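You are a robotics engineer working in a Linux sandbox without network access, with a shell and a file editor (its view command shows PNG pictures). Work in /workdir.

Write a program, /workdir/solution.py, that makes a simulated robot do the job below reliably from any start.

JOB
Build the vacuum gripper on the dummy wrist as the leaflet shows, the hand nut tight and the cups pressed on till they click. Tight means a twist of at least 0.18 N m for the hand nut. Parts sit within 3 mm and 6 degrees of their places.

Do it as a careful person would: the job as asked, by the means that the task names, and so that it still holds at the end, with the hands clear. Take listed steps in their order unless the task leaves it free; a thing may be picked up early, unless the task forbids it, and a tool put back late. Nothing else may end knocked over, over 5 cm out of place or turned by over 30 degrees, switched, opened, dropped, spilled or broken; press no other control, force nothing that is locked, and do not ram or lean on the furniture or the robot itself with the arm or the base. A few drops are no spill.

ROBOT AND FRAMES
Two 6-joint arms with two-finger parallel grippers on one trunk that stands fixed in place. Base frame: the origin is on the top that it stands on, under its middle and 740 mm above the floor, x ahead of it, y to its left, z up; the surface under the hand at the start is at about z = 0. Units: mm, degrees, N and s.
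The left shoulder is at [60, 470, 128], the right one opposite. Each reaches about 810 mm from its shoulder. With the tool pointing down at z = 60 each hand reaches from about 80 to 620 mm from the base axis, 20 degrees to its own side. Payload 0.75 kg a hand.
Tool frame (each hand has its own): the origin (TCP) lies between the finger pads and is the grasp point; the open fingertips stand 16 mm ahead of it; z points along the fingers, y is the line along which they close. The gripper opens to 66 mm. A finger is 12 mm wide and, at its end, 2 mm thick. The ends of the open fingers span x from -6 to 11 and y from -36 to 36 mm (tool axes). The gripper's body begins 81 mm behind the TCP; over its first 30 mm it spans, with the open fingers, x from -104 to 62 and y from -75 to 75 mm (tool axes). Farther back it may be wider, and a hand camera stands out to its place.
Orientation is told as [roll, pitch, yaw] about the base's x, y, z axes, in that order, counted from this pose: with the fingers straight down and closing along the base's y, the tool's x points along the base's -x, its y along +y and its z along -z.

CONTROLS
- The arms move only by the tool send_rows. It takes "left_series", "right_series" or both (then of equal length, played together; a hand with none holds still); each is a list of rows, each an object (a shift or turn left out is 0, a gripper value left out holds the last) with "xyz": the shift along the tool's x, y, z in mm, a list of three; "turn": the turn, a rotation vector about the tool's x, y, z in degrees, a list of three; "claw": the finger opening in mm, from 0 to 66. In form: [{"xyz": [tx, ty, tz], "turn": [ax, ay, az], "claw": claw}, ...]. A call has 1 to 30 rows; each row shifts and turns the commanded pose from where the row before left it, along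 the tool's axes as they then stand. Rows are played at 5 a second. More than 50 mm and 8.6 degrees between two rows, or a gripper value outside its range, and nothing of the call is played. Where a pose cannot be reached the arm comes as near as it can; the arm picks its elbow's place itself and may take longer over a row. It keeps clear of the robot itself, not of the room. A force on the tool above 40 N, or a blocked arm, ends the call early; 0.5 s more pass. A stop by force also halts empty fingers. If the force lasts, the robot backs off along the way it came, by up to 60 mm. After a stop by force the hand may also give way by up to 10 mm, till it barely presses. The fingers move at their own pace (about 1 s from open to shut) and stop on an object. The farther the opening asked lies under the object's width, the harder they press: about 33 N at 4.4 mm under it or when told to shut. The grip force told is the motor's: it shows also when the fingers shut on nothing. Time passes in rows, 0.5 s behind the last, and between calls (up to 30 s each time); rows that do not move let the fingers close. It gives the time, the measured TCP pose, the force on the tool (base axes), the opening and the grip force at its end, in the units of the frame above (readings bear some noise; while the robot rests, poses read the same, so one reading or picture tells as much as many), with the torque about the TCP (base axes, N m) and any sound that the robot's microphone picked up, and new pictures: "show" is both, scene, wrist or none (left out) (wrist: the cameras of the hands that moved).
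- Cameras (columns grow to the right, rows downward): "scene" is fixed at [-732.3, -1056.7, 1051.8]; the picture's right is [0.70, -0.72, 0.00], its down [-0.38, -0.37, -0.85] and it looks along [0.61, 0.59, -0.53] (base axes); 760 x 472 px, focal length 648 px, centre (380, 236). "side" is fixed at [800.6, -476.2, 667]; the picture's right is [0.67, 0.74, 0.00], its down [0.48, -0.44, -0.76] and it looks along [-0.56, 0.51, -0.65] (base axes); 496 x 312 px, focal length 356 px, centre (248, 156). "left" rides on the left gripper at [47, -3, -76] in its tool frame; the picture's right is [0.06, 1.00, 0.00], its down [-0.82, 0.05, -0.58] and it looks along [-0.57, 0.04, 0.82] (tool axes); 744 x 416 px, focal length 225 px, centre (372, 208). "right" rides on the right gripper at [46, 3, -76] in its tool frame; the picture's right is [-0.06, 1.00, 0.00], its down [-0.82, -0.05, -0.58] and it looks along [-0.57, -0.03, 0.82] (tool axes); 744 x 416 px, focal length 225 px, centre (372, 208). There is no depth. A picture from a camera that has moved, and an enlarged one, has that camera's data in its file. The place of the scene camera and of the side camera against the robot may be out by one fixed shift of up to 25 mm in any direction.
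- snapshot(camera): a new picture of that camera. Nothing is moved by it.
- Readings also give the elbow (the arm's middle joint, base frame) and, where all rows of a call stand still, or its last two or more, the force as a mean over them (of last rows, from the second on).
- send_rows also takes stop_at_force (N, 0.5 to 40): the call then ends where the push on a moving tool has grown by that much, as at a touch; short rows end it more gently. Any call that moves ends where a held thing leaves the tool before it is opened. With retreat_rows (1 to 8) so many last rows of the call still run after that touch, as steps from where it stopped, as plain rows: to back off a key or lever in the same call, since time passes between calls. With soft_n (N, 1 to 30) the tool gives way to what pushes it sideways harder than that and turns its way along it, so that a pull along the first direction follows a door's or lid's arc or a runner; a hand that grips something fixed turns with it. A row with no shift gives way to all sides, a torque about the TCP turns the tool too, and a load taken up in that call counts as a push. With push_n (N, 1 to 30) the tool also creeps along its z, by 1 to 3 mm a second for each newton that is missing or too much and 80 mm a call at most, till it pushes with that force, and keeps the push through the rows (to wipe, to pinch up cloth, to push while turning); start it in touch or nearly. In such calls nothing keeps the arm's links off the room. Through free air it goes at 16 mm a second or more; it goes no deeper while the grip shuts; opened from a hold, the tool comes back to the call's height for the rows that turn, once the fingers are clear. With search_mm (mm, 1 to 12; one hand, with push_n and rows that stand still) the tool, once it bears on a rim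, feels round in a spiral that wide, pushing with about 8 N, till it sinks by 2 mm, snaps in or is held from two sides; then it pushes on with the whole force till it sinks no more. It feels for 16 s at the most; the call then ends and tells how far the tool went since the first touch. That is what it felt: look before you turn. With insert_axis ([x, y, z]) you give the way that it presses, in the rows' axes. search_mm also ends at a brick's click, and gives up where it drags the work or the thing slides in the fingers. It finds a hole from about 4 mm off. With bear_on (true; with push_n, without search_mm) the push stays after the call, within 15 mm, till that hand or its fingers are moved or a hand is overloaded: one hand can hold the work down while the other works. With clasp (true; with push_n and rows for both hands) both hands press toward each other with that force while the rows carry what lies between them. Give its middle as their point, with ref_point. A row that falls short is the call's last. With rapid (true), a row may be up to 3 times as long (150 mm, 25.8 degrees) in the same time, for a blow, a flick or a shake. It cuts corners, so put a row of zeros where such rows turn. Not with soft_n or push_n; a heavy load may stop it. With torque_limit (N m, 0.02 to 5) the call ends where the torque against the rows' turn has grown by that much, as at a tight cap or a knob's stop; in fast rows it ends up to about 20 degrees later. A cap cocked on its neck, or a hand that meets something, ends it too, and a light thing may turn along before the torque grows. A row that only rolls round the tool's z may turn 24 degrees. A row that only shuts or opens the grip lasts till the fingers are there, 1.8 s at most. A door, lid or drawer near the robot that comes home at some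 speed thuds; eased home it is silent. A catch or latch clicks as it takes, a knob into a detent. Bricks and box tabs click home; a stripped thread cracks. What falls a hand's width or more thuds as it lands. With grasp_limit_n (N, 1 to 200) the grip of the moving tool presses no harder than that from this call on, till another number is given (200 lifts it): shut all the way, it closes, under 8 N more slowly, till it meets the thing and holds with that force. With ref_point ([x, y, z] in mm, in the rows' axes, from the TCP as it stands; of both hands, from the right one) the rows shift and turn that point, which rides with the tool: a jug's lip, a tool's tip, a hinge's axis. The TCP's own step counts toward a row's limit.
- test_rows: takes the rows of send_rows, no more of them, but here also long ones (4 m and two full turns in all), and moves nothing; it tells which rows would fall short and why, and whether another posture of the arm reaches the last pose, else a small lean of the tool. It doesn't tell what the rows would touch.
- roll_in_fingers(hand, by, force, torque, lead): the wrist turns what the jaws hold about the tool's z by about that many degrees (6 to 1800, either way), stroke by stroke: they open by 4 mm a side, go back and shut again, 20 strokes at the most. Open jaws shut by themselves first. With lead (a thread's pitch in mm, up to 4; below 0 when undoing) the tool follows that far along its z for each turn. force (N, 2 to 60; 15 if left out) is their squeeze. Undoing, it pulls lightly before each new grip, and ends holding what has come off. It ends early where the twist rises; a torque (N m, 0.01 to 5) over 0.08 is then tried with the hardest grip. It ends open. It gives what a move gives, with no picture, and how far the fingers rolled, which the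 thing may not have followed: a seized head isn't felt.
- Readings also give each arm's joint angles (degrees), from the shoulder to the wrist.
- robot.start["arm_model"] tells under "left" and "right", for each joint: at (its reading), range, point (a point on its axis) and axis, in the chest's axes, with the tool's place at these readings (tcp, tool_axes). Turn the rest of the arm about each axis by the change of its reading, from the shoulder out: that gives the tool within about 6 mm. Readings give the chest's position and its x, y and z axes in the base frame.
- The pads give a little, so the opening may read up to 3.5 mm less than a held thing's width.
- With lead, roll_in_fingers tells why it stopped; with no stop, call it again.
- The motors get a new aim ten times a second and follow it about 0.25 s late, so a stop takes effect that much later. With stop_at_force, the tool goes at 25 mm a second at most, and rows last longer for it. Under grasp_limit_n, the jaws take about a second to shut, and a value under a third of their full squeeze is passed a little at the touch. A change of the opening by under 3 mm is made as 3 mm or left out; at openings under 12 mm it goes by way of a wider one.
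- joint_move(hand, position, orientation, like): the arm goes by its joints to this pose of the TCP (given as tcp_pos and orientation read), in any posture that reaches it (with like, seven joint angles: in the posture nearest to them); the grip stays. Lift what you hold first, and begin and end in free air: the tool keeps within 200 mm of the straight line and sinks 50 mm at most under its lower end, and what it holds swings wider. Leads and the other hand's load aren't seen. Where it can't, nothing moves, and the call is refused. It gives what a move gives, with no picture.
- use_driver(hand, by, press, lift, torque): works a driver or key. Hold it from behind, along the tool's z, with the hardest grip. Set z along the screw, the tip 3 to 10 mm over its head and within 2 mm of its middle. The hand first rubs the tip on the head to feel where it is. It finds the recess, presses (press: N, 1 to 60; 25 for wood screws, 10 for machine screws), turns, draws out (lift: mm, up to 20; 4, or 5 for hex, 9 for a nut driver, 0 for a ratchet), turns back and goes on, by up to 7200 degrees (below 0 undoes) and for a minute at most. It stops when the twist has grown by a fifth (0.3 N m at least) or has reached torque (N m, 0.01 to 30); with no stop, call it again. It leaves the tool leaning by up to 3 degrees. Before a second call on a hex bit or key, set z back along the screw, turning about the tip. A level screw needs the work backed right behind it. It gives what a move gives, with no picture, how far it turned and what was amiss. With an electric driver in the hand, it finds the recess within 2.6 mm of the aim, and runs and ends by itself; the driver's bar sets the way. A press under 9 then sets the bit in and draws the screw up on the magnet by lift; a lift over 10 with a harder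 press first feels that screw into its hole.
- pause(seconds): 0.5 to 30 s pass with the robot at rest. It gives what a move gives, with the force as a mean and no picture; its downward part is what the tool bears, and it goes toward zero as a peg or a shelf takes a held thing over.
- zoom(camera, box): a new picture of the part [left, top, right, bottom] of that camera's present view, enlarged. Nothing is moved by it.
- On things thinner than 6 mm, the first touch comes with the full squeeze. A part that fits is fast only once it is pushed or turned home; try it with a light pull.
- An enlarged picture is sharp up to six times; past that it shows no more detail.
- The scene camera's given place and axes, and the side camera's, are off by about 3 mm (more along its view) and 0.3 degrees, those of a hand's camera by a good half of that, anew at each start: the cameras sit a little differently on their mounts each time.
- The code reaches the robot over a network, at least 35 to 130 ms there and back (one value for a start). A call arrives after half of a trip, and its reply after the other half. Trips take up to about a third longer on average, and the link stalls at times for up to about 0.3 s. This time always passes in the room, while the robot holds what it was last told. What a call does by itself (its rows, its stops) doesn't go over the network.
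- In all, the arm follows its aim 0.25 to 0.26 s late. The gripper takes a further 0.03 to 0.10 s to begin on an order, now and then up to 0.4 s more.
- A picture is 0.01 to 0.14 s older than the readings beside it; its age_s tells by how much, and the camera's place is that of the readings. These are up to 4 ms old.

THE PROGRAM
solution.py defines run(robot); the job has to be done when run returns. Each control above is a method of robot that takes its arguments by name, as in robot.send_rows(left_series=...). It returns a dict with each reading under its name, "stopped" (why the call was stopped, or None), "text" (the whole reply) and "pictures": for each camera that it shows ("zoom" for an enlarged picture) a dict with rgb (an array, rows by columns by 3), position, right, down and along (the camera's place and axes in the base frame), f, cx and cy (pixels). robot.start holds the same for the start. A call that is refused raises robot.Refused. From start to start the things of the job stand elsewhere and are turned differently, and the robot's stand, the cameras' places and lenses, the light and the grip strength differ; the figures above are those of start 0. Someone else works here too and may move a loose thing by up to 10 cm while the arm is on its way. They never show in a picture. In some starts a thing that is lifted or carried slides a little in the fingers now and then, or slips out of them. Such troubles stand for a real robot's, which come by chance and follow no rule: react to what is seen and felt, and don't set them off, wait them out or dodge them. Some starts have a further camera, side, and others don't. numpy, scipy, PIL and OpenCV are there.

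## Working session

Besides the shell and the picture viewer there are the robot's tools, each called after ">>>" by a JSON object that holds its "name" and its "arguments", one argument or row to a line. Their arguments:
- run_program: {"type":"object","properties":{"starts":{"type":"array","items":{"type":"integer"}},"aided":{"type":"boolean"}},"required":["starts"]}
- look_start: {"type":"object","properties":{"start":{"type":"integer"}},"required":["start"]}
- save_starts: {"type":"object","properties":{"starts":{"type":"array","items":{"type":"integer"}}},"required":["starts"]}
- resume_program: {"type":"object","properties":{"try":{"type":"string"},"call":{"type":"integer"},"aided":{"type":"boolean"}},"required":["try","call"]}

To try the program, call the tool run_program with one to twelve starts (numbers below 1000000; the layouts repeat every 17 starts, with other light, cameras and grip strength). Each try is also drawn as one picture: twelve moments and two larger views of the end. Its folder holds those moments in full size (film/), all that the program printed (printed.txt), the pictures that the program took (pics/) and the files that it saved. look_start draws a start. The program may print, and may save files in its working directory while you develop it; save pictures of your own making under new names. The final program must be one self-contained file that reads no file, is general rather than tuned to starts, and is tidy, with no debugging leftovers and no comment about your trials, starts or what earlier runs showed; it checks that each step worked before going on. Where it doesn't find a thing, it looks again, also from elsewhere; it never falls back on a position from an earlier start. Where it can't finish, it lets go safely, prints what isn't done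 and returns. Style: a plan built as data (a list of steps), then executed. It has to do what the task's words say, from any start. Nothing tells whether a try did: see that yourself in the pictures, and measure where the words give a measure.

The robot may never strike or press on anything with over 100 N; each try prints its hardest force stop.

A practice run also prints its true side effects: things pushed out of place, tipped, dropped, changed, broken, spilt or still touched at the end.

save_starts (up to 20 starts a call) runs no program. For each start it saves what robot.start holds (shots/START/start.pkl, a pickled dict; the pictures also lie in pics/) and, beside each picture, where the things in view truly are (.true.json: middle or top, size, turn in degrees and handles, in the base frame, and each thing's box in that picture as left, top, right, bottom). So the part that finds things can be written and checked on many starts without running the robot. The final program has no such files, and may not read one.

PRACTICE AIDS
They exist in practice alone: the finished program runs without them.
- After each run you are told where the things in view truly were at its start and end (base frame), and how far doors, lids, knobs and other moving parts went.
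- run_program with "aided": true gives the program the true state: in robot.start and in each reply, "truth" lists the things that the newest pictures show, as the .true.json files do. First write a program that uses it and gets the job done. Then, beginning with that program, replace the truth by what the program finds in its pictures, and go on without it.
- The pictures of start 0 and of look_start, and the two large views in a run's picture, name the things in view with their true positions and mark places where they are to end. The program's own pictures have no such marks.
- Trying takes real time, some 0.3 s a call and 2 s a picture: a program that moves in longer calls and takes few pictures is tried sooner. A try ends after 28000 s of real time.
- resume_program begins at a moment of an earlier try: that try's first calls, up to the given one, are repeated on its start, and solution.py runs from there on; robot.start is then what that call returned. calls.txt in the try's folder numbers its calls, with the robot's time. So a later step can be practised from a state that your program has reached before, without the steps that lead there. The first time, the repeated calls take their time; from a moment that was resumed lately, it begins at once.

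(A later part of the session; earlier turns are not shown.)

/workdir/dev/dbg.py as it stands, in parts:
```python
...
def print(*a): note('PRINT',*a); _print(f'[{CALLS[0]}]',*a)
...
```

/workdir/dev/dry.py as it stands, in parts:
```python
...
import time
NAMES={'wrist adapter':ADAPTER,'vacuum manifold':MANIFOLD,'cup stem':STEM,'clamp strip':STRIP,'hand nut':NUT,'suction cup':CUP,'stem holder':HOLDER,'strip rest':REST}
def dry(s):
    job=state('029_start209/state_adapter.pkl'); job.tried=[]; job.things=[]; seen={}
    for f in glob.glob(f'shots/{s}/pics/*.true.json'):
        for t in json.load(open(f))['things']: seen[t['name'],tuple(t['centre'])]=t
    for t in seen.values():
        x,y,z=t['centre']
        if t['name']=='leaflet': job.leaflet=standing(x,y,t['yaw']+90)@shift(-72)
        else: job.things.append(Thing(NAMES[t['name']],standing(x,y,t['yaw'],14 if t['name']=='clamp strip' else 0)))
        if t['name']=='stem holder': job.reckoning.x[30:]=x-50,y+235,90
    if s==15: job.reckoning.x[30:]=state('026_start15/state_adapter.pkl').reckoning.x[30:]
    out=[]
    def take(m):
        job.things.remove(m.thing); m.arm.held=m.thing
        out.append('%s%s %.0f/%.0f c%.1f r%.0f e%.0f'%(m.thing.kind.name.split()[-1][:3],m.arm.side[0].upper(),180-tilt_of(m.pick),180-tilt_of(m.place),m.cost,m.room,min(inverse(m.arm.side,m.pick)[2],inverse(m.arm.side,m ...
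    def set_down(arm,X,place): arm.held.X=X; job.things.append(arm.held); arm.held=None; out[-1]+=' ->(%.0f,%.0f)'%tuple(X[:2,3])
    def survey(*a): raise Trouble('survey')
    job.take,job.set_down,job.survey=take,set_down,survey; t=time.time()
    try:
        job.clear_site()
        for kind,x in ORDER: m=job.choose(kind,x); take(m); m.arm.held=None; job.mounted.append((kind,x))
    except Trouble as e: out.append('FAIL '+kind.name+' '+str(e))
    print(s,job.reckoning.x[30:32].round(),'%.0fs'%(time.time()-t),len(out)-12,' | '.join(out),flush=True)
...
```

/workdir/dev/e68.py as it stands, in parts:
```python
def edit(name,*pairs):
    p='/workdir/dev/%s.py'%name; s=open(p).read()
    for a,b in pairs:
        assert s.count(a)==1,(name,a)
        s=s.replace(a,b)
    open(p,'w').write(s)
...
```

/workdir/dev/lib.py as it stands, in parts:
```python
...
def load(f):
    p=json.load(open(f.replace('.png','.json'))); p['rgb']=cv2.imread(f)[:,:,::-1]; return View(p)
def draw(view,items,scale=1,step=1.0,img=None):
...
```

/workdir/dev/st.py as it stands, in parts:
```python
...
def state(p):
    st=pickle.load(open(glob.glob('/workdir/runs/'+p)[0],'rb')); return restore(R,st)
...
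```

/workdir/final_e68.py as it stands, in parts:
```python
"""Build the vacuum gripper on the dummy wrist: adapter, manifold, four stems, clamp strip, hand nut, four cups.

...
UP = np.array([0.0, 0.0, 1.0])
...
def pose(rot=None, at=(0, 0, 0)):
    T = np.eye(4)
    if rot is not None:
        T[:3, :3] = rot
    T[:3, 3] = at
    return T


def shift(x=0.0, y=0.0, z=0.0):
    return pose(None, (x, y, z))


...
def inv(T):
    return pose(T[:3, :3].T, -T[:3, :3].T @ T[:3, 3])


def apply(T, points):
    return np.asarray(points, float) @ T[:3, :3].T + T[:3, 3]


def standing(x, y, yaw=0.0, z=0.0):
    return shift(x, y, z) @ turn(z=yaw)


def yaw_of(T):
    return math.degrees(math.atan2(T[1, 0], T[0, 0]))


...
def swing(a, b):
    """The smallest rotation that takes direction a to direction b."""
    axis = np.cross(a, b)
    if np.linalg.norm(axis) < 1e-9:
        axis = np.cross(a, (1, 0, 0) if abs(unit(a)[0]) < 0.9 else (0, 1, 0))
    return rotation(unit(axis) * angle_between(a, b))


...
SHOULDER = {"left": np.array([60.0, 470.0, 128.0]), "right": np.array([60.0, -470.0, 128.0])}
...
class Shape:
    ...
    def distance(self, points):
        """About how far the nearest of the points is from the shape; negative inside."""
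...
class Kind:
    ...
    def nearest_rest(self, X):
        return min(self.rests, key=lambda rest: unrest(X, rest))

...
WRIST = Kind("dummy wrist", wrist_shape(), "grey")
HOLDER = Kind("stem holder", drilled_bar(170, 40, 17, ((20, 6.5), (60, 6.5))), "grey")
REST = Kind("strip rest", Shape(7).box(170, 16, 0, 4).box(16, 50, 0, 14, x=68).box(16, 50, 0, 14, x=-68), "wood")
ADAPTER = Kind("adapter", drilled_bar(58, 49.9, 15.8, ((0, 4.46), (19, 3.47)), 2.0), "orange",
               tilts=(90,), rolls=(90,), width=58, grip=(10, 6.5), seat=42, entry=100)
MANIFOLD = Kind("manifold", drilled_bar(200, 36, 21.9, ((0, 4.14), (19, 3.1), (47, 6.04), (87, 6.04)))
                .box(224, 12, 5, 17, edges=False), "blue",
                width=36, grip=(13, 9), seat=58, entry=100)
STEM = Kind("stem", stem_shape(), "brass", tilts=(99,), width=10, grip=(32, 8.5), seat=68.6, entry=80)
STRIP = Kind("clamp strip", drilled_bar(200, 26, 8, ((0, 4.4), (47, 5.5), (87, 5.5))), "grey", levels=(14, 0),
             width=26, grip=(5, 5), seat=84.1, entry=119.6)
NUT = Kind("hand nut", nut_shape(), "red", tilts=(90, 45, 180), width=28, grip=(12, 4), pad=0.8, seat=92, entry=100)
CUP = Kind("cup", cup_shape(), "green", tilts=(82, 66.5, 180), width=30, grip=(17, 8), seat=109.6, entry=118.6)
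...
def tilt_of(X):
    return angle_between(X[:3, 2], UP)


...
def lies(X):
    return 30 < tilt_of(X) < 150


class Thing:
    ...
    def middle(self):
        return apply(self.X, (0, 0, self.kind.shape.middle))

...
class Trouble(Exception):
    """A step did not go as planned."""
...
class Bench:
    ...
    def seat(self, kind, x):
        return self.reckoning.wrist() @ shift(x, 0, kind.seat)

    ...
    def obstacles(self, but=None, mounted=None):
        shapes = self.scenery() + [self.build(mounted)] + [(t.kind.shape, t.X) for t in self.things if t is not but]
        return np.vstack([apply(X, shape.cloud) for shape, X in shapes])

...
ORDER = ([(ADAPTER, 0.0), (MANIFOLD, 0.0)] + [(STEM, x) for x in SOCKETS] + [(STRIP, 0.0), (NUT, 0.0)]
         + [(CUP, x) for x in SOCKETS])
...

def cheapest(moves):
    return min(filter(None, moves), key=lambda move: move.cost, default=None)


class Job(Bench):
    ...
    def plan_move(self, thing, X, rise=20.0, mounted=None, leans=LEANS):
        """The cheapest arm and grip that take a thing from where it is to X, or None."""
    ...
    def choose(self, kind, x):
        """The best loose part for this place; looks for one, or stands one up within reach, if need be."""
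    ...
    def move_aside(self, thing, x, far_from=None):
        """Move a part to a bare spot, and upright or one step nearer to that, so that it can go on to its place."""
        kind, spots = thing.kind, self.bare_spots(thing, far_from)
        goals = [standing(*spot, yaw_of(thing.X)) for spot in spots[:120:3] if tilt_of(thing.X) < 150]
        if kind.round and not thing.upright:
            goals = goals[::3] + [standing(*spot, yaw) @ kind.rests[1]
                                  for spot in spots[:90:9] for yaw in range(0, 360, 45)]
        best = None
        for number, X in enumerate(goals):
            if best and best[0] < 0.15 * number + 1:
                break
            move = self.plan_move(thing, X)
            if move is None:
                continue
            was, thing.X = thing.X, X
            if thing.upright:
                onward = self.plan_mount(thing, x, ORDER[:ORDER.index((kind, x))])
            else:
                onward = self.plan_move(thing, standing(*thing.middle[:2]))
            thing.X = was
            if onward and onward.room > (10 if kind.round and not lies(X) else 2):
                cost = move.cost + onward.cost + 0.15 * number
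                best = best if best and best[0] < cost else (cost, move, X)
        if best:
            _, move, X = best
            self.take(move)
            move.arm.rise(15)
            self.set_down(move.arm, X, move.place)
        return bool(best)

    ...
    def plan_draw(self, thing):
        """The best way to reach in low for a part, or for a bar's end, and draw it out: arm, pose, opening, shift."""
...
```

```bash
cd /workdir; for d in runs/0[5-7]*/; do [ -f $d/log.txt ] && awk -v d=$(basename $d) '/STATE hand_nut/{f=1} /STATE tighten/{f=0} f&&/settled/{s=$0} f&&/lowered/{sub(/.*off/,"",s); sub(/lag.*/,"",s); l=$0; sub(/.*lowered/,"",l); print d, s, "|", l}' $d/log.txt; done | sed 's/  */ /g' | cut -c1-200 | tail -70
```

```text
060_start287 [-0.52 0.55 8.81 0.26 0.27 0.06] F [0. 1.3 0.2] | 7(-0.5,0.9) 7(-0.4,0.8) 7(-0.4,0.7) F [-2.2 4.2 15.7] tilt 0.1
060_start288 [-1.05 -0.27 4.34 0.04 0.2 -0.28] F [-0.2 -0.6 2. ] | 0(-0.8,0.1) 0(-0.3,-2.0) F [-0.3 1.8 7.8] tilt 0.6
060_start288 [-0.01 0.02 9.67 0.22 -0.08 0.63] F [-0.6 2.4 -0.6] | 7(-1.4,0.1) 7(-1.4,0.0) 7(-1.4,-0.1) F [-2.9 4.9 16.8] tilt 0.1
060_start289 [-0.15 -0. 5.3 -0.03 -0.11 -0.15] F [-0.9 -0.5 1.4] | 2(0.1,-0.1) 1(0.2,-0.2) F [-2.3 0.2 16.9] tilt 0.2
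060_start289 [ 0.01 -0.08 9.65 0.54 0.18 -0.05] F [-1.9 3.9 -0.7] | 7(-0.1,-0.7) 7(-0.0,-0.7) 7(-0.1,-0.8) F [-1.3 3.1 14.6] tilt 0.1
060_start290 [ 0.35 0.3 10.18 -0.22 0.15 0.04] F [-0.9 -1.6 -0.5] | 7(-0.1,-0.2) 7(-0.1,-0.2) 6(-0.6,-0.4) F [-0.1 -2.6 15. ] tilt 0.3
060_start291 [-0.33 -0.6 12.4 -0.15 0.1 -0.04] F [0.4 1.2 2.1] | 9(0.1,0.5) 6(0.8,0.5) 6(0.9,0.6) 6(0.9,0.6) F [-1.4 -5.5 18.2] tilt 0.4
060_start292 [ 0.57 -0.32 6.52 0.03 -0.03 0.15] F [-0.2 -1.2 2.9] | 3(-0.4,-0.1) -1(-0.3,-0.6) -1(0.3,-2.0) -1(1.0,-4.3) F [-1.1 1.1 12.3] tilt 1.1
060_start292 [-0.3 -0.42 11.72 -0.05 0.13 0.04] F [-0.4 1.4 1.5] | 8(0.4,1.0) 8(0.4,1.1) 8(0.5,1.1) F [-1.5 -0.6 16.4] tilt 0.6
060_start293 [-0.13 1.1 4.04 0.33 -0.06 0.07] F [ 0.3 -1. 1.3] | -1(0.2,-0.2) -3(-0.1,-0.6) -3(0.0,-0.9) F [ 0. -0.3 12.6] tilt 0.4
060_start293 [ 0.47 -0.12 12.33 0.07 -0.12 -0.14] F [0.3 1.2 2.4] | 10(-0.1,-0.2) 6(1.6,-0.4) 6(1.8,-0.4) 6(1.9,-0.4) F [-0.6 -2.4 14.8] tilt 0.6
060_start294 [-0.7 0.37 12.44 -0.02 0. 0.03] F [1.3 1.3 1.9] | 9(-0.7,0.2) 6(0.4,-0.8) 6(0.4,-0.8) 6(0.5,-0.7) F [-2. -5.5 17.1] tilt 0.4
060_start295 [-0.1 1.78 3.1 0.3 0.2 -0.05] F [-0.1 1.7 0.7] | 0(0.2,1.1) -0(0.5,-0.4) F [-0.7 3.2 10. ] tilt 0.1
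060_start295 [ 0.77 -0.33 11.3 -0.15 -0.08 0.11] F [1. 1.2 1.9] | 8(0.6,-0.4) 6(0.9,-0.2) 6(0.9,-0.1) 6(1.0,-0.0) F [-1.6 -4.3 14.6] tilt 1.0
060_start296 [-0.38 -1.22 6.06 -0.26 0.01 0.2 ] F [-0.4 -0.1 0.8] | 3(-0.4,-1.1) -0(-0.6,-0.1) -0(0.2,-2.7) F [-1.8 5.1 7.4] tilt 0.5
060_start296 [ 0.49 0.51 10.9 -0.52 0.19 -0.09] F [-0.3 -1.3 1.3] | 7(-0.3,0.9) 7(-0.3,1.0) 7(-0.3,1.3) F [-0.4 -0.9 16.3] tilt 0.7
061_start297 [-0.58 0.24 5.69 0.37 0.05 0.14] F [0.8 0.5 2. ] | 3(-0.5,0.1) 2(1.2,0.2) 2(0.8,3.0) F [-0.4 -2.9 11.1] tilt 0.9
061_start297 [ 0.07 0.25 10. -0.83 0.48 -0.08] F [0.6 1. 2. ] | 7(1.6,-0.3) 7(1.5,-0.3) 7(1.6,-0.1) F [ 0.4 -0.9 15.3] tilt 0.5
061_start298 [-0.8 0.48 10.94 0.25 0.1 -0.01] F [-0.2 -1.5 1.2] | 7(-0.9,0.6) 7(-0.8,0.5) 7(-0.7,0.4) F [-2.5 4. 16.4] tilt 0.5
061_start299 [ 0.68 0.63 13.03 -0.22 0.29 0.07] F [1. 1.4 1.3] | 9(0.4,-0.3) 7(2.3,-0.3) 7(2.3,-0.3) 7(2.4,-0.3) F [ 0.5 -0.2 15.2] tilt 0.7
061_start300 [ 0.5 -0.31 11.99 -0.04 0.01 0.19] F [-0.8 0.6 1.7] | 8(0.1,-1.0) 6(1.1,-1.1) 6(1.2,-1.0) 6(1.2,-0.9) F [-1.6 -3. 15.1] tilt 0.4
061_start301 [ 0.24 0.45 11.53 -0.37 -0.21 -0.02] F [ 6.2 -10.4 1.3] | 7(-0.4,-0.3) 7(-0.3,-0.3) 7(-0.1,-0.2) F [ 3.4 -8.7 5.7] tilt 1.3
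061_start302 [ 0.73 -0.77 5.68 -0.14 -0.06 0.05] F [-0.1 0.2 1.5] | 2(0.2,-0.3) -1(-0.1,0.2) -1(0.3,-2.5) -1(0.5,-3.1) F [-0.2 0.1 14.6] tilt 1.1
061_start302 [ 0.35 -0.07 11.84 0.02 0.17 0.13] F [0.5 1.3 2.3] | 7(-0.7,1.0) 6(-0.5,1.3) 6(-0.4,1.5) F [-1.1 -0.3 16.1] tilt 0.6
061_start302 [-0.57 -0.32 9.36 -0.22 0.08 0.21] F [-0.3 -1.2 0. ] | 6(-1.1,0.7) 6(-1.1,0.8) 6(-1.0,0.9) F [-1.5 -3.3 16.2] tilt 0.5
061_start303 [ 0.12 0.47 11.88 0.01 -0.08 -0.16] F [0.1 0.1 1.5] | 9(0.3,0.5) 7(-0.3,1.1) 7(-0.4,1.2) 7(-0.3,1.3) F [-2.6 -3.2 16.1] tilt 0.8
061_start304 [-0.27 -0.76 13.06 -0.05 0.23 -0.25] F [-0.5 -1.4 1.3] | 10(-0.2,-1.3) 7(-0.7,-0.4) 7(-0.6,-0.5) 7(-0.6,-0.6) F [-1.8 3.9 16.1] tilt 0.1
061_start305 [ 0.74 -0.39 4.94 -0.02 0.23 -0.22] F [ 0.4 -0.5 1.9] | 1(-0.7,-0.3) -0(-0.6,-2.2) F [-0.5 0.2 7. ] tilt 0.5
061_start305 [-0.19 -0.08 11.02 0.06 -0.11 -0.09] F [4.4 9.5 1.5] | 6(0.9,-0.0) 6(1.1,0.2) 5(1.3,0.8) F [ 0.6 1. 15. ] tilt 0.7
061_start305 [ 1.27 0.07 9.08 -0.11 -0.04 0.08] F [ 0.3 -0.1 0.2] | 7(0.9,1.2) 7(0.9,1.2) 7(0.9,1.0) F [-1.3 4. 15.6] tilt 0.3
061_start306 [-0.34 0.75 4.78 0.31 0.3 -0.04] F [-0.4 -0.4 1.5] | 1(-0.3,-0.2) 1(-0.1,-0.2) F [-0.3 0.6 16.3] tilt 0.1
061_start306 [-0.34 -0.43 9.27 0.25 0.1 -0.16] F [ 0.3 -1.3 1.2] | 7(-0.4,-1.3) 7(-0.4,-1.4) 7(-0.3,-1.6) F [ 0.2 -0.7 14.2] tilt 1.0
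061_start307 [ 0.46 -0.16 6.16 0.18 -0.06 0.03] F [0.2 0.7 1.6] | 3(0.2,-0.5) 1(0.3,0.5) 1(1.0,2.0) F [-0.2 0.2 11.7] tilt 0.6
061_start307 [ 0.22 0.46 11.48 -0.13 0.12 -0.15] F [ 0.2 -0.1 1.4] | 7(-0.4,1.1) 7(-0.3,1.2) 7(-0.4,1.3) F [-1.3 0.1 16. ] tilt 0.1
061_start308 [-0.09 0.13 12.24 -0.02 -0.03 0.02] F [0. 0.7 2.1] | 8(-0.2,-0.2) 8(0.7,-0.9) 8(0.8,-0.7) F [-1.6 -5.1 16.9] tilt 0.4
062_start305 [-0.27 0.12 5.2 0.02 0.38 -0.07] F [-0.4 -0.8 1.6] | 0(-0.8,0.6) -0(-0.4,-2.5) F [0.1 1.7 9.4] tilt 0.4
062_start305 [-0.01 0.53 12.65 -0.24 -0.1 0.05] F [ 0.2 -0.7 1.3] | 10(-0.3,0.4) 7(1.0,1.2) 7(1.0,1.2) 7(1.0,1.1) F [ 0. 2.2 15.7] tilt 0.3
063_start307 [-0.27 -0.19 11.04 -0.25 0.1 0.09] F [0.9 1.1 1.5] | 8(-0.4,1.0) 7(-0.2,1.0) 7(-0.2,1.1) F [ 0.3 0.3 15.3] tilt 0.2
064_start301 [ 0.02 0.5 12.38 -0.77 -0.46 -0.06] F [ 0.9 -3.1 -0.5] | 9(-0.2,0.0) 7(-0.4,-0.4) 7(-0.0,-0.1) 7(0.0,-0.6) F [ 2. -7.4 5.6] tilt 2.0
065_start301 [ 0.16 0.45 10.75 -0.4 -0.28 -0.1 ] F [ 2.2 -3.7 -1.4] | 7(-0.6,-0.2) 7(-0.6,-0.2) 7(-0.5,-0.3) F [ 2.7 -6. 6.9] tilt 1.7
065_start301 [ 0.31 -0.33 13.38 -0.07 -0.16 -0.01] F [ 3.2 -8.5 1.8] | 9(0.1,0.3) 7(-0.6,-0.1) 7(-0.6,-0.1) 7(-0.6,-0.3) F [-1.6 2.7 16.1] tilt 0.2
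065_start301 [ 0.59 0.13 11.57 -0.24 -0.13 0.07] F [ 5.1 -8.8 1. ] | 7(-0.8,-0.1) 7(-0.8,-0.1) 7(-0.7,-0.1) F [-1.5 1.6 14.6] tilt 0.5
066_start307 [-0.3 -0.14 10.91 -0.59 0.45 0.1 ] F [-0.9 -1.7 0.9] | 8(-0.6,1.2) 7(-0.5,1.0) 7(-0.4,1.0) F [-1.4 -1. 15.3] tilt 0.3
066_start307 [ 0.65 -0.77 8.95 -0.65 0.48 -0.06] F [-0.3 -0.2 0.4] | 6(-0.1,0.9) 6(-0.0,1.0) 6(-0.0,1.1) F [-0.6 0. 15.5] tilt 0.4
066_start307 [-0.14 0.09 12.47 0.09 -0.12 0.08] F [0.6 1. 1.9] | 9(-0.7,0.1) 6(-0.2,0.8) 6(-0.3,0.8) 6(-0.3,0.9) F [-1.6 -0.8 14.3] tilt 0.4
069_start309 [ 0.31 -0.02 5.59 0.11 -0.1 0.05] F [ 0.1 -1. 1.7] | 2(0.4,0.0) -1(0.9,-0.3) -1(1.3,-1.3) F [-0.2 3. 8.2] tilt 0.4
069_start309 [ 0.64 -0.35 12.19 0.15 -0.12 -0.15] F [1. 0.8 2.1] | 8(0.1,-0.7) 6(0.7,0.6) 6(0.7,0.6) 6(0.8,0.6) F [-1.1 -2.2 14.3] tilt 0.6
069_start310 [-0.09 -0.26 4.31 0.16 0.04 0.13] F [-1.2 -1.3 1.9] | 0(-0.3,0.2) -1(0.2,-0.6) F [-0.1 0.6 8.9] tilt 0.1
069_start310 [-1.15 0.06 9.86 -0.49 0.57 0.19] F [ 0.2 -0.2 1.2] | 7(0.3,0.3) 7(0.4,0.4) 7(0.5,0.4) F [-0.1 -0.1 15.3] tilt 0.6
069_start311 [ 0.79 -0.79 12.14 -0.05 0.02 -0.09] F [1.3 0.6 1.9] | 9(0.7,-1.0) 6(-0.7,-1.0) 6(-0.7,-0.9) 6(-0.7,-0.9) F [-1.9 -5.8 17. ] tilt 0.2
069_start312 [-0.24 0.38 5.5 -0.03 -0.06 -0.05] F [ 0.9 -1.2 2.5] | 2(0.0,0.0) -1(-0.4,0.3) -1(0.0,-1.1) F [-0.5 0.9 14.1] tilt 0.4
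069_start312 [-0.22 0.38 12.57 0.25 -0.08 0.09] F [-0.2 0.7 2.3] | 8(-0.1,-0.1) 6(-0.2,-0.2) 6(-0.3,-0.1) 6(-0.0,0.0) F [-2.7 -5.4 17.6] tilt 0.5
069_start313 [ 0.4 -0.23 5.02 -0.03 -0.08 -0.07] F [-0.5 -0.3 1.7] | 1(0.5,0.1) -0(0.5,-0.4) -1(0.6,-1.5) F [ 0.8 0.8 12.7] tilt 0.5
069_start313 [ 0.33 0.42 12.04 -0.19 -0.07 -0. ] F [0. 0.9 2.5] | 8(1.4,1.1) 6(1.4,1.2) 6(1.4,1.4) F [-1.2 -3.7 17.2] tilt 0.9
069_start314 [ 0.35 -0.87 3.69 -0.27 0.14 0.03] F [-0.8 0.1 1.7] | 2(1.0,0.9) 2(1.2,1.9) F [-0.7 -0.7 7. ] tilt 0.5
069_start314 [ 0.26 0.62 12.93 -0.17 0.09 0.12] F [-0.1 1. 1.6] | 9(0.2,0.1) 7(-0.3,0.5) 6(-0.0,0.9) 7(0.1,1.1) F [-1.1 -0.5 14.2] tilt 0.7
069_start315 [-0.37 -0.58 11.53 0.09 0.21 -0. ] F [0.5 0.1 2. ] | 9(-0.4,-0.8) 7(0.1,-0.3) 7(0.1,-0.3) 7(0.2,-0.4) F [-1.7 4.1 15.3] tilt 0.5
069_start316 [ 0.53 0.66 11.55 -0.03 -0.41 0.01] F [0.4 0.2 2.3] | 8(-0.8,0.2) 6(-0.2,0.4) 6(-0.2,0.5) 6(-0.1,0.5) F [ 0. -2.2 15.3] tilt 0.6
069_start317 [ 0.04 -0.28 9.06 -0.18 0.18 -0.03] F [-1.6 -2.7 -0.4] | 7(-0.9,1.2) 7(-0.9,1.2) 7(-0.8,1.4) F [-1.5 -1. 14.8] tilt 0.8
069_start318 [ 0.32 -0.6 11.92 -0.3 0.03 0.05] F [ 4.1 -9.9 1.6] | 7(-0.5,0.2) 7(-0.5,0.1) 7(-0.4,0.1) F [ 2.2 -5.1 6.6] tilt 0.4
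069_start319 [ 0.04 1.53 4.19 0.33 0.23 -0.04] F [0.4 1.8 1.4] | 1(0.2,0.3) -1(0.3,0.3) -0(0.4,-0.8) F [-0.3 2.9 7.9] tilt 0.2
069_start319 [-0.62 0.31 12.81 -0. 0.25 0.14] F [0.9 0.6 2.1] | 9(-0.2,0.4) 6(0.3,0.2) 6(0.4,0.3) 6(0.5,0.5) F [-1.9 -3.3 16.9] tilt 0.7
069_start320 [ 0.3 0.35 12.35 0.13 -0.24 0.05] F [-0.2 -3. 0.2] | 9(1.2,-1.2) 7(1.1,-0.9) 7(1.2,-0.8) F [-1.9 -6.7 19.5] tilt 0.6
071_start325 [-0.32 -0.37 12.7 0.08 0.04 -0.2 ] F [0. 0.4 1.3] | 10(-0.3,0.0) 7(-0.4,1.1) 6(-0.5,1.3) 5(-0.3,1.5) F [-2. -3.5 16.8] tilt 0.7
072_start325 [-0.17 0.24 9.38 -1. 0.65 -0.11] F [-0.4 0.1 0.8] | 6(-0.7,1.1) 6(-0.7,1.1) 5(-0.1,1.5) F [-1.8 -4. 16.6] tilt 0.2
074_start317 [ 0.01 0.39 12.76 0.13 -0.04 0.26] F [-1.9 -3.4 -0.3] | 10(-0.1,-0.2) 7(-1.7,0.8) 7(-1.7,0.9) 7(-1.5,1.1) F [-2.2 -2.4 17.2] tilt 0.5
074_start334 [-0.35 -0.71 11.74 0.04 0.14 0.03] F [-0.6 0.1 1.4] | 7(-0.8,-0.2) 7(-0.8,-0.1) 7(-0.7,-0.0) F [-1.9 -3.8 17.5] tilt 0.6
074_start343 [ 0.81 -0.2 5.4 -0.12 -0.13 0.16] F [ 0.5 -0.6 1.8] | 0(0.2,0.4) -0(0.4,-1.0) F [-2.1 3. 10.7] tilt 0.3
074_start343 [-1.35 0.71 9.9 -0.01 0.14 0.26] F [-0.3 -1.1 0.8] | 8(-1.2,0.9) 8(-1.2,0.9) 8(-1.1,1.0) F [-3.6 -3.2 17.3] tilt 0.5
074_start351 [ 0.02 0.17 12.45 -0.1 0.15 0.08] F [0.1 0.8 1.8] | 7(1.0,-0.9) 7(1.1,-0.6) 6(1.1,-0.4) F [-0.6 -4.3 16.2] tilt 0.8
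```

```bash
cd /workdir; cat dev/st.py; grep -ln "draw_out\|plan_draw" dev/*.py; nproc; sed -n '/^def in_work_area/,/^$/p' dev/p*.py; ls shots
```

```text
from dev.lib import *
exec(open('/workdir/dev/dbg.py').read().split('def restore')[1].split('def where')[0].join(['def restore','']))
BYNAME={k.name:k for k in KINDS+(REST,)}; CALLS=[0]
class R: start=None
def state(p):
    st=pickle.load(open(glob.glob('/workdir/runs/'+p)[0],'rb')); return restore(R,st)
def xyz(X): return '(%.1f %.1f %.1f | %.1f tilt %.1f)'%(*X[:3,3],yaw_of(X),angle_between(X[:3,2],UP))
dev/dbg.py
dev/e55.py
dev/e56.py
dev/e60.py
dev/e61.py
dev/p7_job.py
dev/z8.py
2
def in_work_area(points):
    return (np.abs(points[..., 0] - 280) < 380) & (np.abs(points[..., 1]) < 640)

0
1
10
11
12
13
14
15
16
2
3
4
5
6
7
8
9
```

```bash
cd /workdir; cat dev/lib.py | head -20; cat > dev/dry2.py <<'EOF'
from dev.st import *
import time
NAMES={'wrist adapter':ADAPTER,'vacuum manifold':MANIFOLD,'cup stem':STEM,'clamp strip':STRIP,'hand nut':NUT,'suction cup':CUP,'stem holder':HOLDER,'strip rest':REST}
def scene(s):
    job=state('029_start209/state_adapter.pkl'); job.tried=[]; job.things=[]; seen={}
    for f in glob.glob(f'shots/{s}/pics/*.true.json'):
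        for t in json.load(open(f))['things']: seen[t['name'],tuple(t['centre'])]=t
    for t in seen.values():
        x,y,z=t['centre']
        if t['name']=='leaflet': job.leaflet=standing(x,y,t['yaw']+90)@shift(-72)
        else: job.things.append(Thing(NAMES[t['name']],standing(x,y,t['yaw'],14 if t['name']=='clamp strip' else 0)))
        if t['name']=='stem holder': job.reckoning.x[30:]=x-50,y+235,90
    if s==15: job.reckoning.x[30:]=state('026_start15/state_adapter.pkl').reckoning.x[30:]
    job.admits=lambda arm,way,gap: np.linalg.norm((way[0][:3,3]-SHOULDER[arm.side])[:2])>140
    return job
def dry(seed,kind):
    rng=np.random.default_rng(seed); s=seed%17; job=scene(s); out=[]
    def take(m):
        job.tried.append(m.pick); job.things.remove(m.thing); m.arm.held=m.thing
        out.append('%s%s %.0f/%.0f'%(m.thing.kind.name.split()[-1][:3],m.arm.side[0].upper(),180-tilt_of(m.pick),180-tilt_of(m.place)))
    def set_down(arm,X,place): arm.held.X=X; job.things.append(arm.held); arm.held=None; out[-1]+='>(%.0f,%.0f,%.0f)'%(*X[:2,3],tilt_of(X))
    def survey(*a): raise Trouble('survey')
    def draw_out(thing):
        p=job.plan_draw(thing)
        if p: job.tried.append(p[1]); thing.X=shift(*p[3])@thing.X; out.append('draw(%.0f,%.0f)'%tuple(p[3][:2]))
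        return bool(p)
    for a in job.arms: a.rise=lambda h: None
    job.take,job.set_down,job.survey,job.draw_out=take,set_down,survey,draw_out
    n=[k for k,_ in ORDER].index(kind); n+=rng.integers(4)*(kind in (CUP,STEM)); x=ORDER[n][1]
    for k,p in ORDER[:n]:
        job.things.remove(next(t for t in job.things if t.kind is k)); job.mounted.append((k,p))
    thing=next(t for t in job.things if t.kind is kind); cloud=job.obstacles(thing); a=thing.X[:2,3].copy(); b=job.seat(kind,x)[:2,3]
    while True:
        at=a+(b-a)*rng.uniform(0,1)+rng.normal(0,25,2)
        rests=[r for r in kind.rests if tilt_of(r)>30]
        thing.X=standing(*at,rng.uniform(0,360))@rests[rng.integers(len(rests))]
        if kind.shape.distance(apply(inv(thing.X),cloud))>2: break
    X0=thing.X; t=time.time(); res='FAIL'
    for tries in range(7):
        try: m=job.choose(kind,x); res='ok'; break
        except Trouble as e:
            out.append('!'+str(e)[:8])
            if 'survey' in str(e): break
    print(seed,res,len(out),'%.0fs'%(time.time()-t),xyz(X0),job.reckoning.x[30:32].round(),' '.join(out),flush=True)
kind=BYNAME[sys.argv[1]]
for s in range(int(sys.argv[2]),int(sys.argv[3])): dry(s,kind)
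EOF
(timeout 500 python3 -m dev.dry2 adapter 0 17 > /tmp/a1.txt 2>&1 &) ; timeout 500 python3 -m dev.dry2 adapter 17 34 > /tmp/a2.txt 2>&1; sleep 5; cat /tmp/a1.txt /tmp/a2.txt | cut -c1-260
```

```text
import glob,json,pickle,os,sys
for _f in sorted(glob.glob('/workdir/dev/p[0-9]_*.py')): exec(compile(open(_f).read(),_f,'exec'))
np.set_printoptions(precision=2,suppress=True,linewidth=170)
def load(f):
    p=json.load(open(f.replace('.png','.json'))); p['rgb']=cv2.imread(f)[:,:,::-1]; return View(p)
def draw(view,items,scale=1,step=1.0,img=None):
    "items: (shape, T_cam_obj)"
    if img is None: img=cv2.resize(view.rgb[:,:,::-1],None,fx=scale,fy=scale,interpolation=cv2.INTER_CUBIC).copy()
    for sh,T in items:
        P,_=sh.outline(inv(T)[:3,3],step); C=apply(T,P); ok=C[:,2]>5
        for s2,T2 in items: ok&=~s2.hides(apply(inv(T2),C),inv(T2)[:3,3])
        for u,v in (view.project(C[ok])+.5)*scale-.5:
            if abs(u)<1e4 and abs(v)<1e4: cv2.circle(img,(int(u*16),int(v*16)),10,(255,0,255),-1,cv2.LINE_AA,4)
    return img
from dev.mont import mont
def view_of(l):
    T=l['T']; v=View(dict(rgb=l['rgb'],f=l['f'],cx=l['centre'][0]+.5,cy=l['centre'][1]+.5,right=T[:3,0],down=T[:3,1],along=T[:3,2],position=T[:3,3])); v.q=l['q']; return v
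def views_of(run):
    T,V=pickle.load(open(run+'/views.pkl','rb')); out={}
    for l in V:
0 ok 1 12s (406.4 224.1 24.9 | -67.2 tilt 90.0) [305.  30.] adaL 40/50>(380,160,0)
1 FAIL 42 106s (217.8 57.5 29.0 | -162.1 tilt 90.0) [305. -20.] draw(-9,29) draw(-29,-9) steR 0/0>(180,-60,0) draw(-29,-9) draw(-29,-9) !no adapt draw(29,9) draw(9,-29) draw(-29,-9) draw(29,9) draw(-9,29) !no adapt draw(9,-29) draw(-9,29) draw(29,9) draw(-29,-
2 ok 8 36s (157.1 -41.7 29.0 | -144.0 tilt 90.0) [ 255. -120.] nutR 10/10>(120,-160,0) draw(-24,-18) nutR 0/0>(120,-180,0) draw(-18,24) draw(18,-24) !no adapt draw(18,-24) adaR 55/35>(140,-20,0)
3 ok 1 10s (371.5 -16.9 29.0 | 33.9 tilt 90.0) [305. -70.] adaL 40/50>(140,-60,0)
4 ok 1 20s (255.7 -2.0 24.9 | -141.4 tilt 90.0) [305. -70.] adaL 55/35>(180,20,0)
5 ok 1 21s (267.0 100.8 24.9 | -43.3 tilt 90.0) [255. -70.] adaL 40/50>(140,40,0)
6 ok 1 13s (361.3 -109.9 24.9 | 18.6 tilt 90.0) [ 255. -120.] adaR 55/35>(380,-180,0)
7 ok 1 16s (194.7 17.8 29.0 | 160.2 tilt 90.0) [255. -70.] adaR 40/50>(140,80,0)
8 ok 8 15s (329.7 79.2 24.9 | 38.5 tilt 90.0) [305. -20.] steL 0/0>(280,160,0) draw(47,37) draw(-19,23) draw(19,-23) draw(-19,23) !no adapt draw(-23,-19) adaR 55/35>(180,0,0)
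9 ok 19 39s (112.2 40.5 24.9 | -102.2 tilt 90.0) [255.  30.] draw(29,-6) draw(-29,6) draw(6,29) steL 0/0>(140,-60,0) draw(6,29) !no adapt draw(-6,-29) draw(6,29) draw(-6,-29) draw(29,-6) draw(-29,6) !no adapt draw(29,-6) draw(-29,6) draw(6,29) draw(-29,6) draw
10 ok 7 23s (91.1 249.0 24.9 | -175.4 tilt 90.0) [255. -20.] draw(-30,-2) draw(-30,-2) draw(-30,-2) draw(-30,-2) draw(-30,-2) !no adapt adaL 45/45>(400,-20,0)
11 ok 1 12s (163.4 78.9 24.9 | 99.1 tilt 90.0) [255. -70.] adaL 55/35>(120,160,0)
12 FAIL 42 78s (408.2 31.6 24.9 | 92.9 tilt 90.0) [305. -20.] draw(-1,30) draw(-1,30) draw(-1,30) draw(-1,30) draw(1,-30) !no adapt draw(-1,30) draw(1,-30) draw(-30,-1) draw(30,1) draw(-30,-1) !no adapt draw(30,1) draw(-1,30) draw(-30,-1) draw(1,-30) draw(-1,3
13 ok 1 12s (213.2 -25.7 24.9 | 157.8 tilt 90.0) [305. -70.] adaL 55/35>(180,0,0)
17 ok 1 12s (373.6 216.7 24.9 | 77.4 tilt 90.0) [305.  30.] adaL 50/40>(220,220,0)
18 ok 1 20s (242.3 38.8 29.0 | 171.1 tilt 90.0) [305. -20.] adaR 40/50>(120,80,0)
19 ok 24 66s (180.9 -22.6 29.0 | 166.3 tilt 90.0) [ 255. -120.] nutR 0/0>(120,-140,0) draw(-29,7) draw(-7,-29) draw(7,29) draw(-7,-29) !no adapt draw(7,29) draw(-7,-29) draw(7,29) draw(7,29) draw(-29,7) !no adapt draw(29,-7) draw(-7,-29) draw(7,29) draw(-7,-29
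20 ok 1 18s (390.8 -15.7 29.0 | 147.3 tilt 90.0) [305. -70.] adaR 55/35>(120,-80,0)
21 ok 1 20s (188.9 13.3 24.9 | -132.9 tilt 90.0) [305. -70.] adaL 40/50>(160,60,0)
22 ok 1 21s (250.9 41.3 29.0 | 165.4 tilt 90.0) [255. -70.] adaR 55/35>(120,80,0)
23 ok 4 19s (309.5 -201.1 24.9 | -124.8 tilt 90.0) [ 255. -120.] cupR 0/0>(180,-280,0) draw(25,-17) draw(51,74) adaL 50/40>(400,-100,0)
24 ok 8 31s (167.8 3.4 29.0 | -156.9 tilt 90.0) [255. -70.] steR 0/0>(140,-160,0) draw(-28,-12) draw(12,-28) draw(-12,28) draw(12,-28) !no adapt draw(12,-28) adaR 45/45>(120,0,0)
25 ok 30 41s (371.8 38.9 29.0 | 0.7 tilt 90.0) [305. -20.] draw(-1,60) steL 0/0>(280,160,0) draw(30,0) draw(30,0) steL 20/20>(200,80,0) !no adapt draw(-30,-0) draw(30,0) draw(-30,-0) draw(0,-30) draw(30,0) !no adapt draw(-0,30) draw(0,-30) draw(-0,30) draw(0,-
26 ok 3 20s (163.7 71.8 29.0 | -67.3 tilt 90.0) [255.  30.] steL 0/0>(120,160,0) draw(-28,-12) adaL 40/50>(420,240,0)
27 ok 1 20s (156.9 194.1 24.9 | -24.8 tilt 90.0) [255. -20.] adaL 40/50>(140,220,0)
28 ok 1 6s (169.8 34.2 24.9 | -168.3 tilt 90.0) [255. -70.] adaL 35/55>(120,-280,0)
29 FAIL 42 83s (401.6 75.5 29.0 | 8.4 tilt 90.0) [305. -20.] draw(-4,30) draw(-4,30) draw(-30,-4) draw(30,4) draw(-30,-4) !no adapt draw(30,4) draw(4,-30) draw(-4,30) draw(4,-30) draw(-30,-4) !no adapt draw(30,4) draw(-30,-4) draw(30,4) draw(-4,30) draw(-30,-4
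30 ok 3 19s (215.2 -21.3 29.0 | -78.2 tilt 90.0) [305. -70.] steR 0/0>(140,-120,0) draw(-29,-6) adaR 55/35>(200,-80,0)
31 ok 1 4s (303.7 -232.6 24.9 | -116.1 tilt 90.0) [ 205. -120.] adaR 35/55>(360,-260,0)
32 ok 1 9s (205.4 100.7 29.0 | -31.3 tilt 90.0) [257. -15.] adaL 35/55>(240,200,0)
33 ok 1 11s (105.3 174.7 24.9 | 72.8 tilt 90.0) [255.  30.] adaL 40/50>(120,240,0)
```

```bash
cd /workdir; cat > dev/e69.py <<'EOF'
def edit(name,*pairs):
    p='/workdir/dev/%s.py'%name; s=open(p).read()
    for a,b in pairs:
        assert s.count(a)==1,(name,a)
        s=s.replace(a,b)
    open(p,'w').write(s)
edit('p7_job',('''        goals = [standing(*spot, yaw_of(thing.X)) for spot in spots[:120:3] if tilt_of(thing.X) < 150]
        if kind.round and not thing.upright:
            goals = goals[::3] + [standing(*spot, yaw) @ kind.rests[1]
                                  for spot in spots[:90:9] for yaw in range(0, 360, 45)]
''','''        goals = [stood_up(thing.X, spot) for spot in spots[:120:3] if tilt_of(thing.X) < 150]
        if not (thing.upright or kind.long):
            rest = kind.rests[1] if kind.round else kind.nearest_rest(thing.X)
            goals = goals[::3] + [standing(*spot, yaw) @ rest for spot in spots[:90:9] for yaw in range(0, 360, 45)]
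'''),
('''self.plan_move(thing, standing(*thing.middle[:2]))''','''self.plan_move(thing, stood_up(X, thing.middle[:2]))'''),
('''def cheapest(moves):''','''def stood_up(X, spot):
    """The pose of a part that is tipped upright from X and stood on that spot of the table."""
    return pose(swing(X[:3, 2], UP) @ X[:3, :3], (*spot, 0))


def cheapest(moves):'''))
EOF
python3 dev/e69.py; cat dev/t_res.py | head -40; cat dev/t_drop.py | head -60
(timeout 500 python3 -m dev.dry2 adapter 0 17 > /tmp/a1.txt 2>&1 &) ; timeout 500 python3 -m dev.dry2 adapter 17 34 > /tmp/a2.txt 2>&1; sleep 15; cat /tmp/a1.txt /tmp/a2.txt | cut -c1-260
```

```text
import glob,re
def run(robot):
    for d in sorted(glob.glob('/workdir/runs/0[4-9][0-9]_*/'))[::-1]:
        if not os.path.exists(d+'state_find_the_dummy_wrist.pkl'): continue
        t={int(l.split()[0]):float(l.split()[1]) for l in open(d+'calls.txt') if l[0].isdigit()}
        L=open(d+'log.txt').read().split('\n')
        hits=[i for i,l in enumerate(L) if ('dropped' in l or 'left the tool;' in l) and 'PRINT' in l and abs(t[int(l[1:l.index(']')])]-robot.start['time'])<0.06]
        if hits: break
    L=L[:hits[0]+1]; n=int(L[-1][1:L[-1].index(']')]); name=[l for l in L if 'STATE' in l][-1].split()[-1]; _print(d,n,name)
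    robot=Counting(robot); job=restore(robot,pickle.load(open(d+'state_%s.pkl'%name,'rb'))); CALLS[0]=n
    k=max(i for i,l in enumerate(L) if 'STATE' in l); takes=[re.search(r'TAKE (.*) (left|right) slant.*?\(([-\d.]+) ([-\d.]+)',l) for l in L[k:] if 'TAKE' in l]
    m=takes[0]; thing=min((t for t in job.things if t.kind.name==m[1]),key=lambda t:math.dist(t.X[:2,3],(float(m[3]),float(m[4])))); job.things.remove(thing)
    arm=job.busy=job.arms[takes[-1][2]=='right']
    try:
        for a in job.arms: a.take(robot.start)
        arm.rest(); arm.claw(0); arm.held=thing; arm.in_hand=shift(z=20); job.recover()
        first=next(i for i,s in enumerate(PLAN) if s.name.replace('fit the ','').replace(' mm','').replace(' at ','').replace(' ','_')==name)
        for step in PLAN[first:first+(4 if 'stem' in name or 'cup' in name else 1)]:
            if step.action is Job.mount and step.arguments[0] is thing.kind and not carry_out(job,step,3): break
    except Exception as e: note(traceback.format_exc()); print('EXC',repr(e))
    finish(robot)
    _print(''.join(l[:150]+'\n' for l in open('log.txt').read().split('\n') if 'DRAW' in l or 'TAKE' in l))

_line_up=Job.line_up; _command=Arm.command; DROP={}
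def line_up(s,move,x):
    rng=DROP.setdefault('rng',np.random.default_rng(int(abs(s.robot.start['left_tcp_pos'][0]*10))+SEED)); key=move.thing.kind.name,x
    if key not in DROP:
        DROP[key]=1
        if rng.random()<CHANCE[move.thing.kind.name]: DROP['at']=rng.uniform(*WHERE)
    return _line_up(s,move,x)
Job.line_up=line_up
def command(s,aims,pace=1.0,**k):
    if 'at' not in DROP: return _command(s,aims,pace,**k)
    rows=s.rows(aims,pace); n=min(int(len(rows)*DROP.pop('at')),len(rows)-1); rows=rows[:n+3]; rows[n]['claw']=min(s.gap+12,66)
    if len(rows)>30: s.send(rows[:-30])
    s.send(rows[-30:]); s.rest(); s.claw(0); print('STAGED DROP',s.held.kind.name,(s.T[:3,3]-s.reckoning.wrist()[:3,3]).round())
    raise Trouble('dropped')
Arm.command=command
SEED=0; WHERE=(0.55,0.98); CHANCE={'adapter':.35,'manifold':.35,'stem':.2,'clamp strip':.4,'hand nut':.5,'cup':.3}
0 ok 2 33s (406.4 224.1 24.9 | -67.2 tilt 90.0) [305.  30.] adaL 0/0>(400,172,90) adaL 55/35>(400,180,0)
1 ok 21 275s (217.8 57.5 29.0 | -162.1 tilt 90.0) [305. -20.] adaL 0/0>(152,100,90) adaL 0/0>(152,100,90) adaL 0/0>(152,100,90) adaL 0/0>(134,146,90) adaL 0/0>(134,146,90) !no adapt adaL 0/0>(172,100,90) adaL 0/0>(172,120,90) adaL 0/0>(172,120,90) adaL 0/0>(16
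2 ok 4 62s (157.1 -41.7 29.0 | -144.0 tilt 90.0) [ 255. -120.] adaL 0/0>(132,20,90) adaL 0/0>(132,20,90) adaR 5/5>(132,20,90) adaL 55/35>(140,20,0)
3 ok 6 72s (371.5 -16.9 29.0 | 33.9 tilt 90.0) [305. -70.] adaR 0/0>(420,-68,90) adaR 0/0>(114,-106,90) adaR 0/0>(114,-106,90) adaL 5/5>(114,-106,90) adaR 55/35>(120,-100,0) !no adapt
4 ok 2 45s (255.7 -2.0 24.9 | -141.4 tilt 90.0) [305. -70.] adaL 0/0>(172,60,90) adaL 55/35>(180,40,0)
17 ok 2 29s (373.6 216.7 24.9 | 77.4 tilt 90.0) [305.  30.] adaL 0/0>(400,188,90) adaL 40/50>(180,240,0)
18 ok 21 284s (242.3 38.8 29.0 | 171.1 tilt 90.0) [305. -20.] adaL 0/0>(152,100,90) adaL 0/0>(152,100,90) adaL 0/0>(152,100,90) adaL 0/0>(134,146,90) adaL 0/0>(134,146,90) !no adapt adaL 0/0>(172,100,90) adaL 0/0>(172,120,90) adaL 0/0>(172,120,90) adaL 0/0>(16
19 ok 6 77s (180.9 -22.6 29.0 | 166.3 tilt 90.0) [ 255. -120.] adaL 5/5>(152,20,90) adaL 0/0>(132,20,90) adaL 0/0>(132,20,90) adaR 5/5>(132,20,90) adaL 55/35>(140,20,0) !no adapt
20 ok 6 76s (390.8 -15.7 29.0 | 147.3 tilt 90.0) [305. -70.] adaR 10/10>(420,-68,90) adaR 0/0>(114,-106,90) adaR 0/0>(114,-106,90) adaL 5/5>(114,-106,90) adaR 55/35>(120,-100,0) !no adapt
```

```bash
cd /workdir; pkill -f dry2; cat > dev/e70.py <<'EOF'
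def edit(name,*pairs):
    p='/workdir/dev/%s.py'%name; s=open(p).read()
    for a,b in pairs:
        assert s.count(a)==1,(name,a)
        s=s.replace(a,b)
    open(p,'w').write(s)
edit('p7_job',('''            if best and best[0] < 0.15 * number + 1:
''','''            detour = 0.15 * number + 10 * lies(X)
            if best and best[0] < detour + 1:
'''),
('''move.cost + onward.cost + 0.15 * number''','''move.cost + onward.cost + detour'''))
EOF
python3 dev/e70.py; export OMP_NUM_THREADS=1 OPENBLAS_NUM_THREADS=1
(timeout 420 python3 -m dev.dry2 adapter 0 17 > /tmp/a1.txt 2>&1 &) ; timeout 420 python3 -m dev.dry2 adapter 17 34 > /tmp/a2.txt 2>&1; sleep 15; cat /tmp/a1.txt /tmp/a2.txt | cut -c1-260
```

```text
0 ok 1 10s (406.4 224.1 24.9 | -67.2 tilt 90.0) [305.  30.] adaL 40/50>(160,260,0)
1 ok 2 16s (217.8 57.5 29.0 | -162.1 tilt 90.0) [305. -20.] adaL 0/0>(152,100,90) adaL 55/35>(160,100,0)
2 ok 2 15s (157.1 -41.7 29.0 | -144.0 tilt 90.0) [ 255. -120.] adaL 0/0>(132,20,90) adaL 55/35>(140,20,0)
3 ok 2 19s (371.5 -16.9 29.0 | 33.9 tilt 90.0) [305. -70.] adaR 0/0>(420,-68,90) adaL 55/35>(120,-160,0)
4 ok 1 17s (255.7 -2.0 24.9 | -141.4 tilt 90.0) [305. -70.] adaL 55/35>(180,20,0)
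5 ok 1 15s (267.0 100.8 24.9 | -43.3 tilt 90.0) [255. -70.] adaL 40/50>(340,100,0)
6 ok 1 11s (361.3 -109.9 24.9 | 18.6 tilt 90.0) [ 255. -120.] adaR 55/35>(400,-140,0)
7 ok 2 23s (194.7 17.8 29.0 | 160.2 tilt 90.0) [255. -70.] adaR 0/0>(132,40,90) adaL 45/45>(140,40,0)
8 ok 2 19s (329.7 79.2 24.9 | 38.5 tilt 90.0) [305. -20.] adaL 0/0>(394,94,90) adaL 55/35>(180,-20,0)
9 ok 2 25s (112.2 40.5 24.9 | -102.2 tilt 90.0) [255.  30.] adaR 10/10>(114,-186,90) adaR 55/35>(120,-80,0)
10 ok 2 16s (91.1 249.0 24.9 | -175.4 tilt 90.0) [255. -20.] adaL 0/0>(128,200,90) adaL 55/35>(160,260,0)
11 ok 1 21s (163.4 78.9 24.9 | 99.1 tilt 90.0) [255. -70.] adaL 55/35>(120,160,0)
12 ok 2 25s (408.2 31.6 24.9 | 92.9 tilt 90.0) [305. -20.] adaL 0/0>(420,72,90) adaL 55/35>(140,80,0)
13 ok 1 18s (213.2 -25.7 24.9 | 157.8 tilt 90.0) [305. -70.] adaL 55/35>(220,40,0)
17 ok 1 12s (373.6 216.7 24.9 | 77.4 tilt 90.0) [305.  30.] adaL 50/40>(220,220,0)
18 ok 2 21s (242.3 38.8 29.0 | 171.1 tilt 90.0) [305. -20.] adaL 0/0>(152,100,90) adaL 55/35>(160,100,0)
19 ok 2 16s (180.9 -22.6 29.0 | 166.3 tilt 90.0) [ 255. -120.] adaL 5/5>(152,20,90) adaL 55/35>(140,20,0)
20 ok 1 9s (390.8 -15.7 29.0 | 147.3 tilt 90.0) [305. -70.] adaR 55/35>(140,-280,0)
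21 ok 1 15s (188.9 13.3 24.9 | -132.9 tilt 90.0) [305. -70.] adaL 40/50>(160,60,0)
22 ok 1 7s (250.9 41.3 29.0 | 165.4 tilt 90.0) [255. -70.] adaR 55/35>(180,80,0)
23 ok 2 24s (309.5 -201.1 24.9 | -124.8 tilt 90.0) [ 255. -120.] adaR 0/0>(400,-168,90) adaR 40/50>(380,-200,0)
24 ok 2 17s (167.8 3.4 29.0 | -156.9 tilt 90.0) [255. -70.] adaR 0/0>(152,80,90) adaL 55/35>(140,60,0)
25 ok 2 12s (371.8 38.9 29.0 | 0.7 tilt 90.0) [305. -20.] adaL 0/0>(394,94,90) adaL 55/35>(180,-20,0)
26 ok 2 17s (163.7 71.8 29.0 | -67.3 tilt 90.0) [255.  30.] adaR 0/0>(132,-120,90) adaR 55/35>(200,-140,0)
27 ok 1 14s (156.9 194.1 24.9 | -24.8 tilt 90.0) [255. -20.] adaL 40/50>(140,220,0)
28 ok 1 15s (169.8 34.2 24.9 | -168.3 tilt 90.0) [255. -70.] adaL 35/55>(260,340,0)
29 ok 2 15s (401.6 75.5 29.0 | 8.4 tilt 90.0) [305. -20.] adaL 0/0>(420,72,90) adaL 55/35>(140,80,0)
30 ok 2 17s (215.2 -21.3 29.0 | -78.2 tilt 90.0) [305. -70.] adaL 0/0>(132,20,90) adaR 55/35>(260,-280,0)
31 ok 2 21s (303.7 -232.6 24.9 | -116.1 tilt 90.0) [ 205. -120.] adaR 0/0>(360,-268,90) adaR 40/50>(340,-200,0)
32 ok 2 17s (205.4 100.7 29.0 | -31.3 tilt 90.0) [257. -15.] adaL 0/0>(234,194,90) adaL 40/50>(240,200,0)
33 ok 1 9s (105.3 174.7 24.9 | 72.8 tilt 90.0) [255.  30.] adaL 40/50>(120,240,0)
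```

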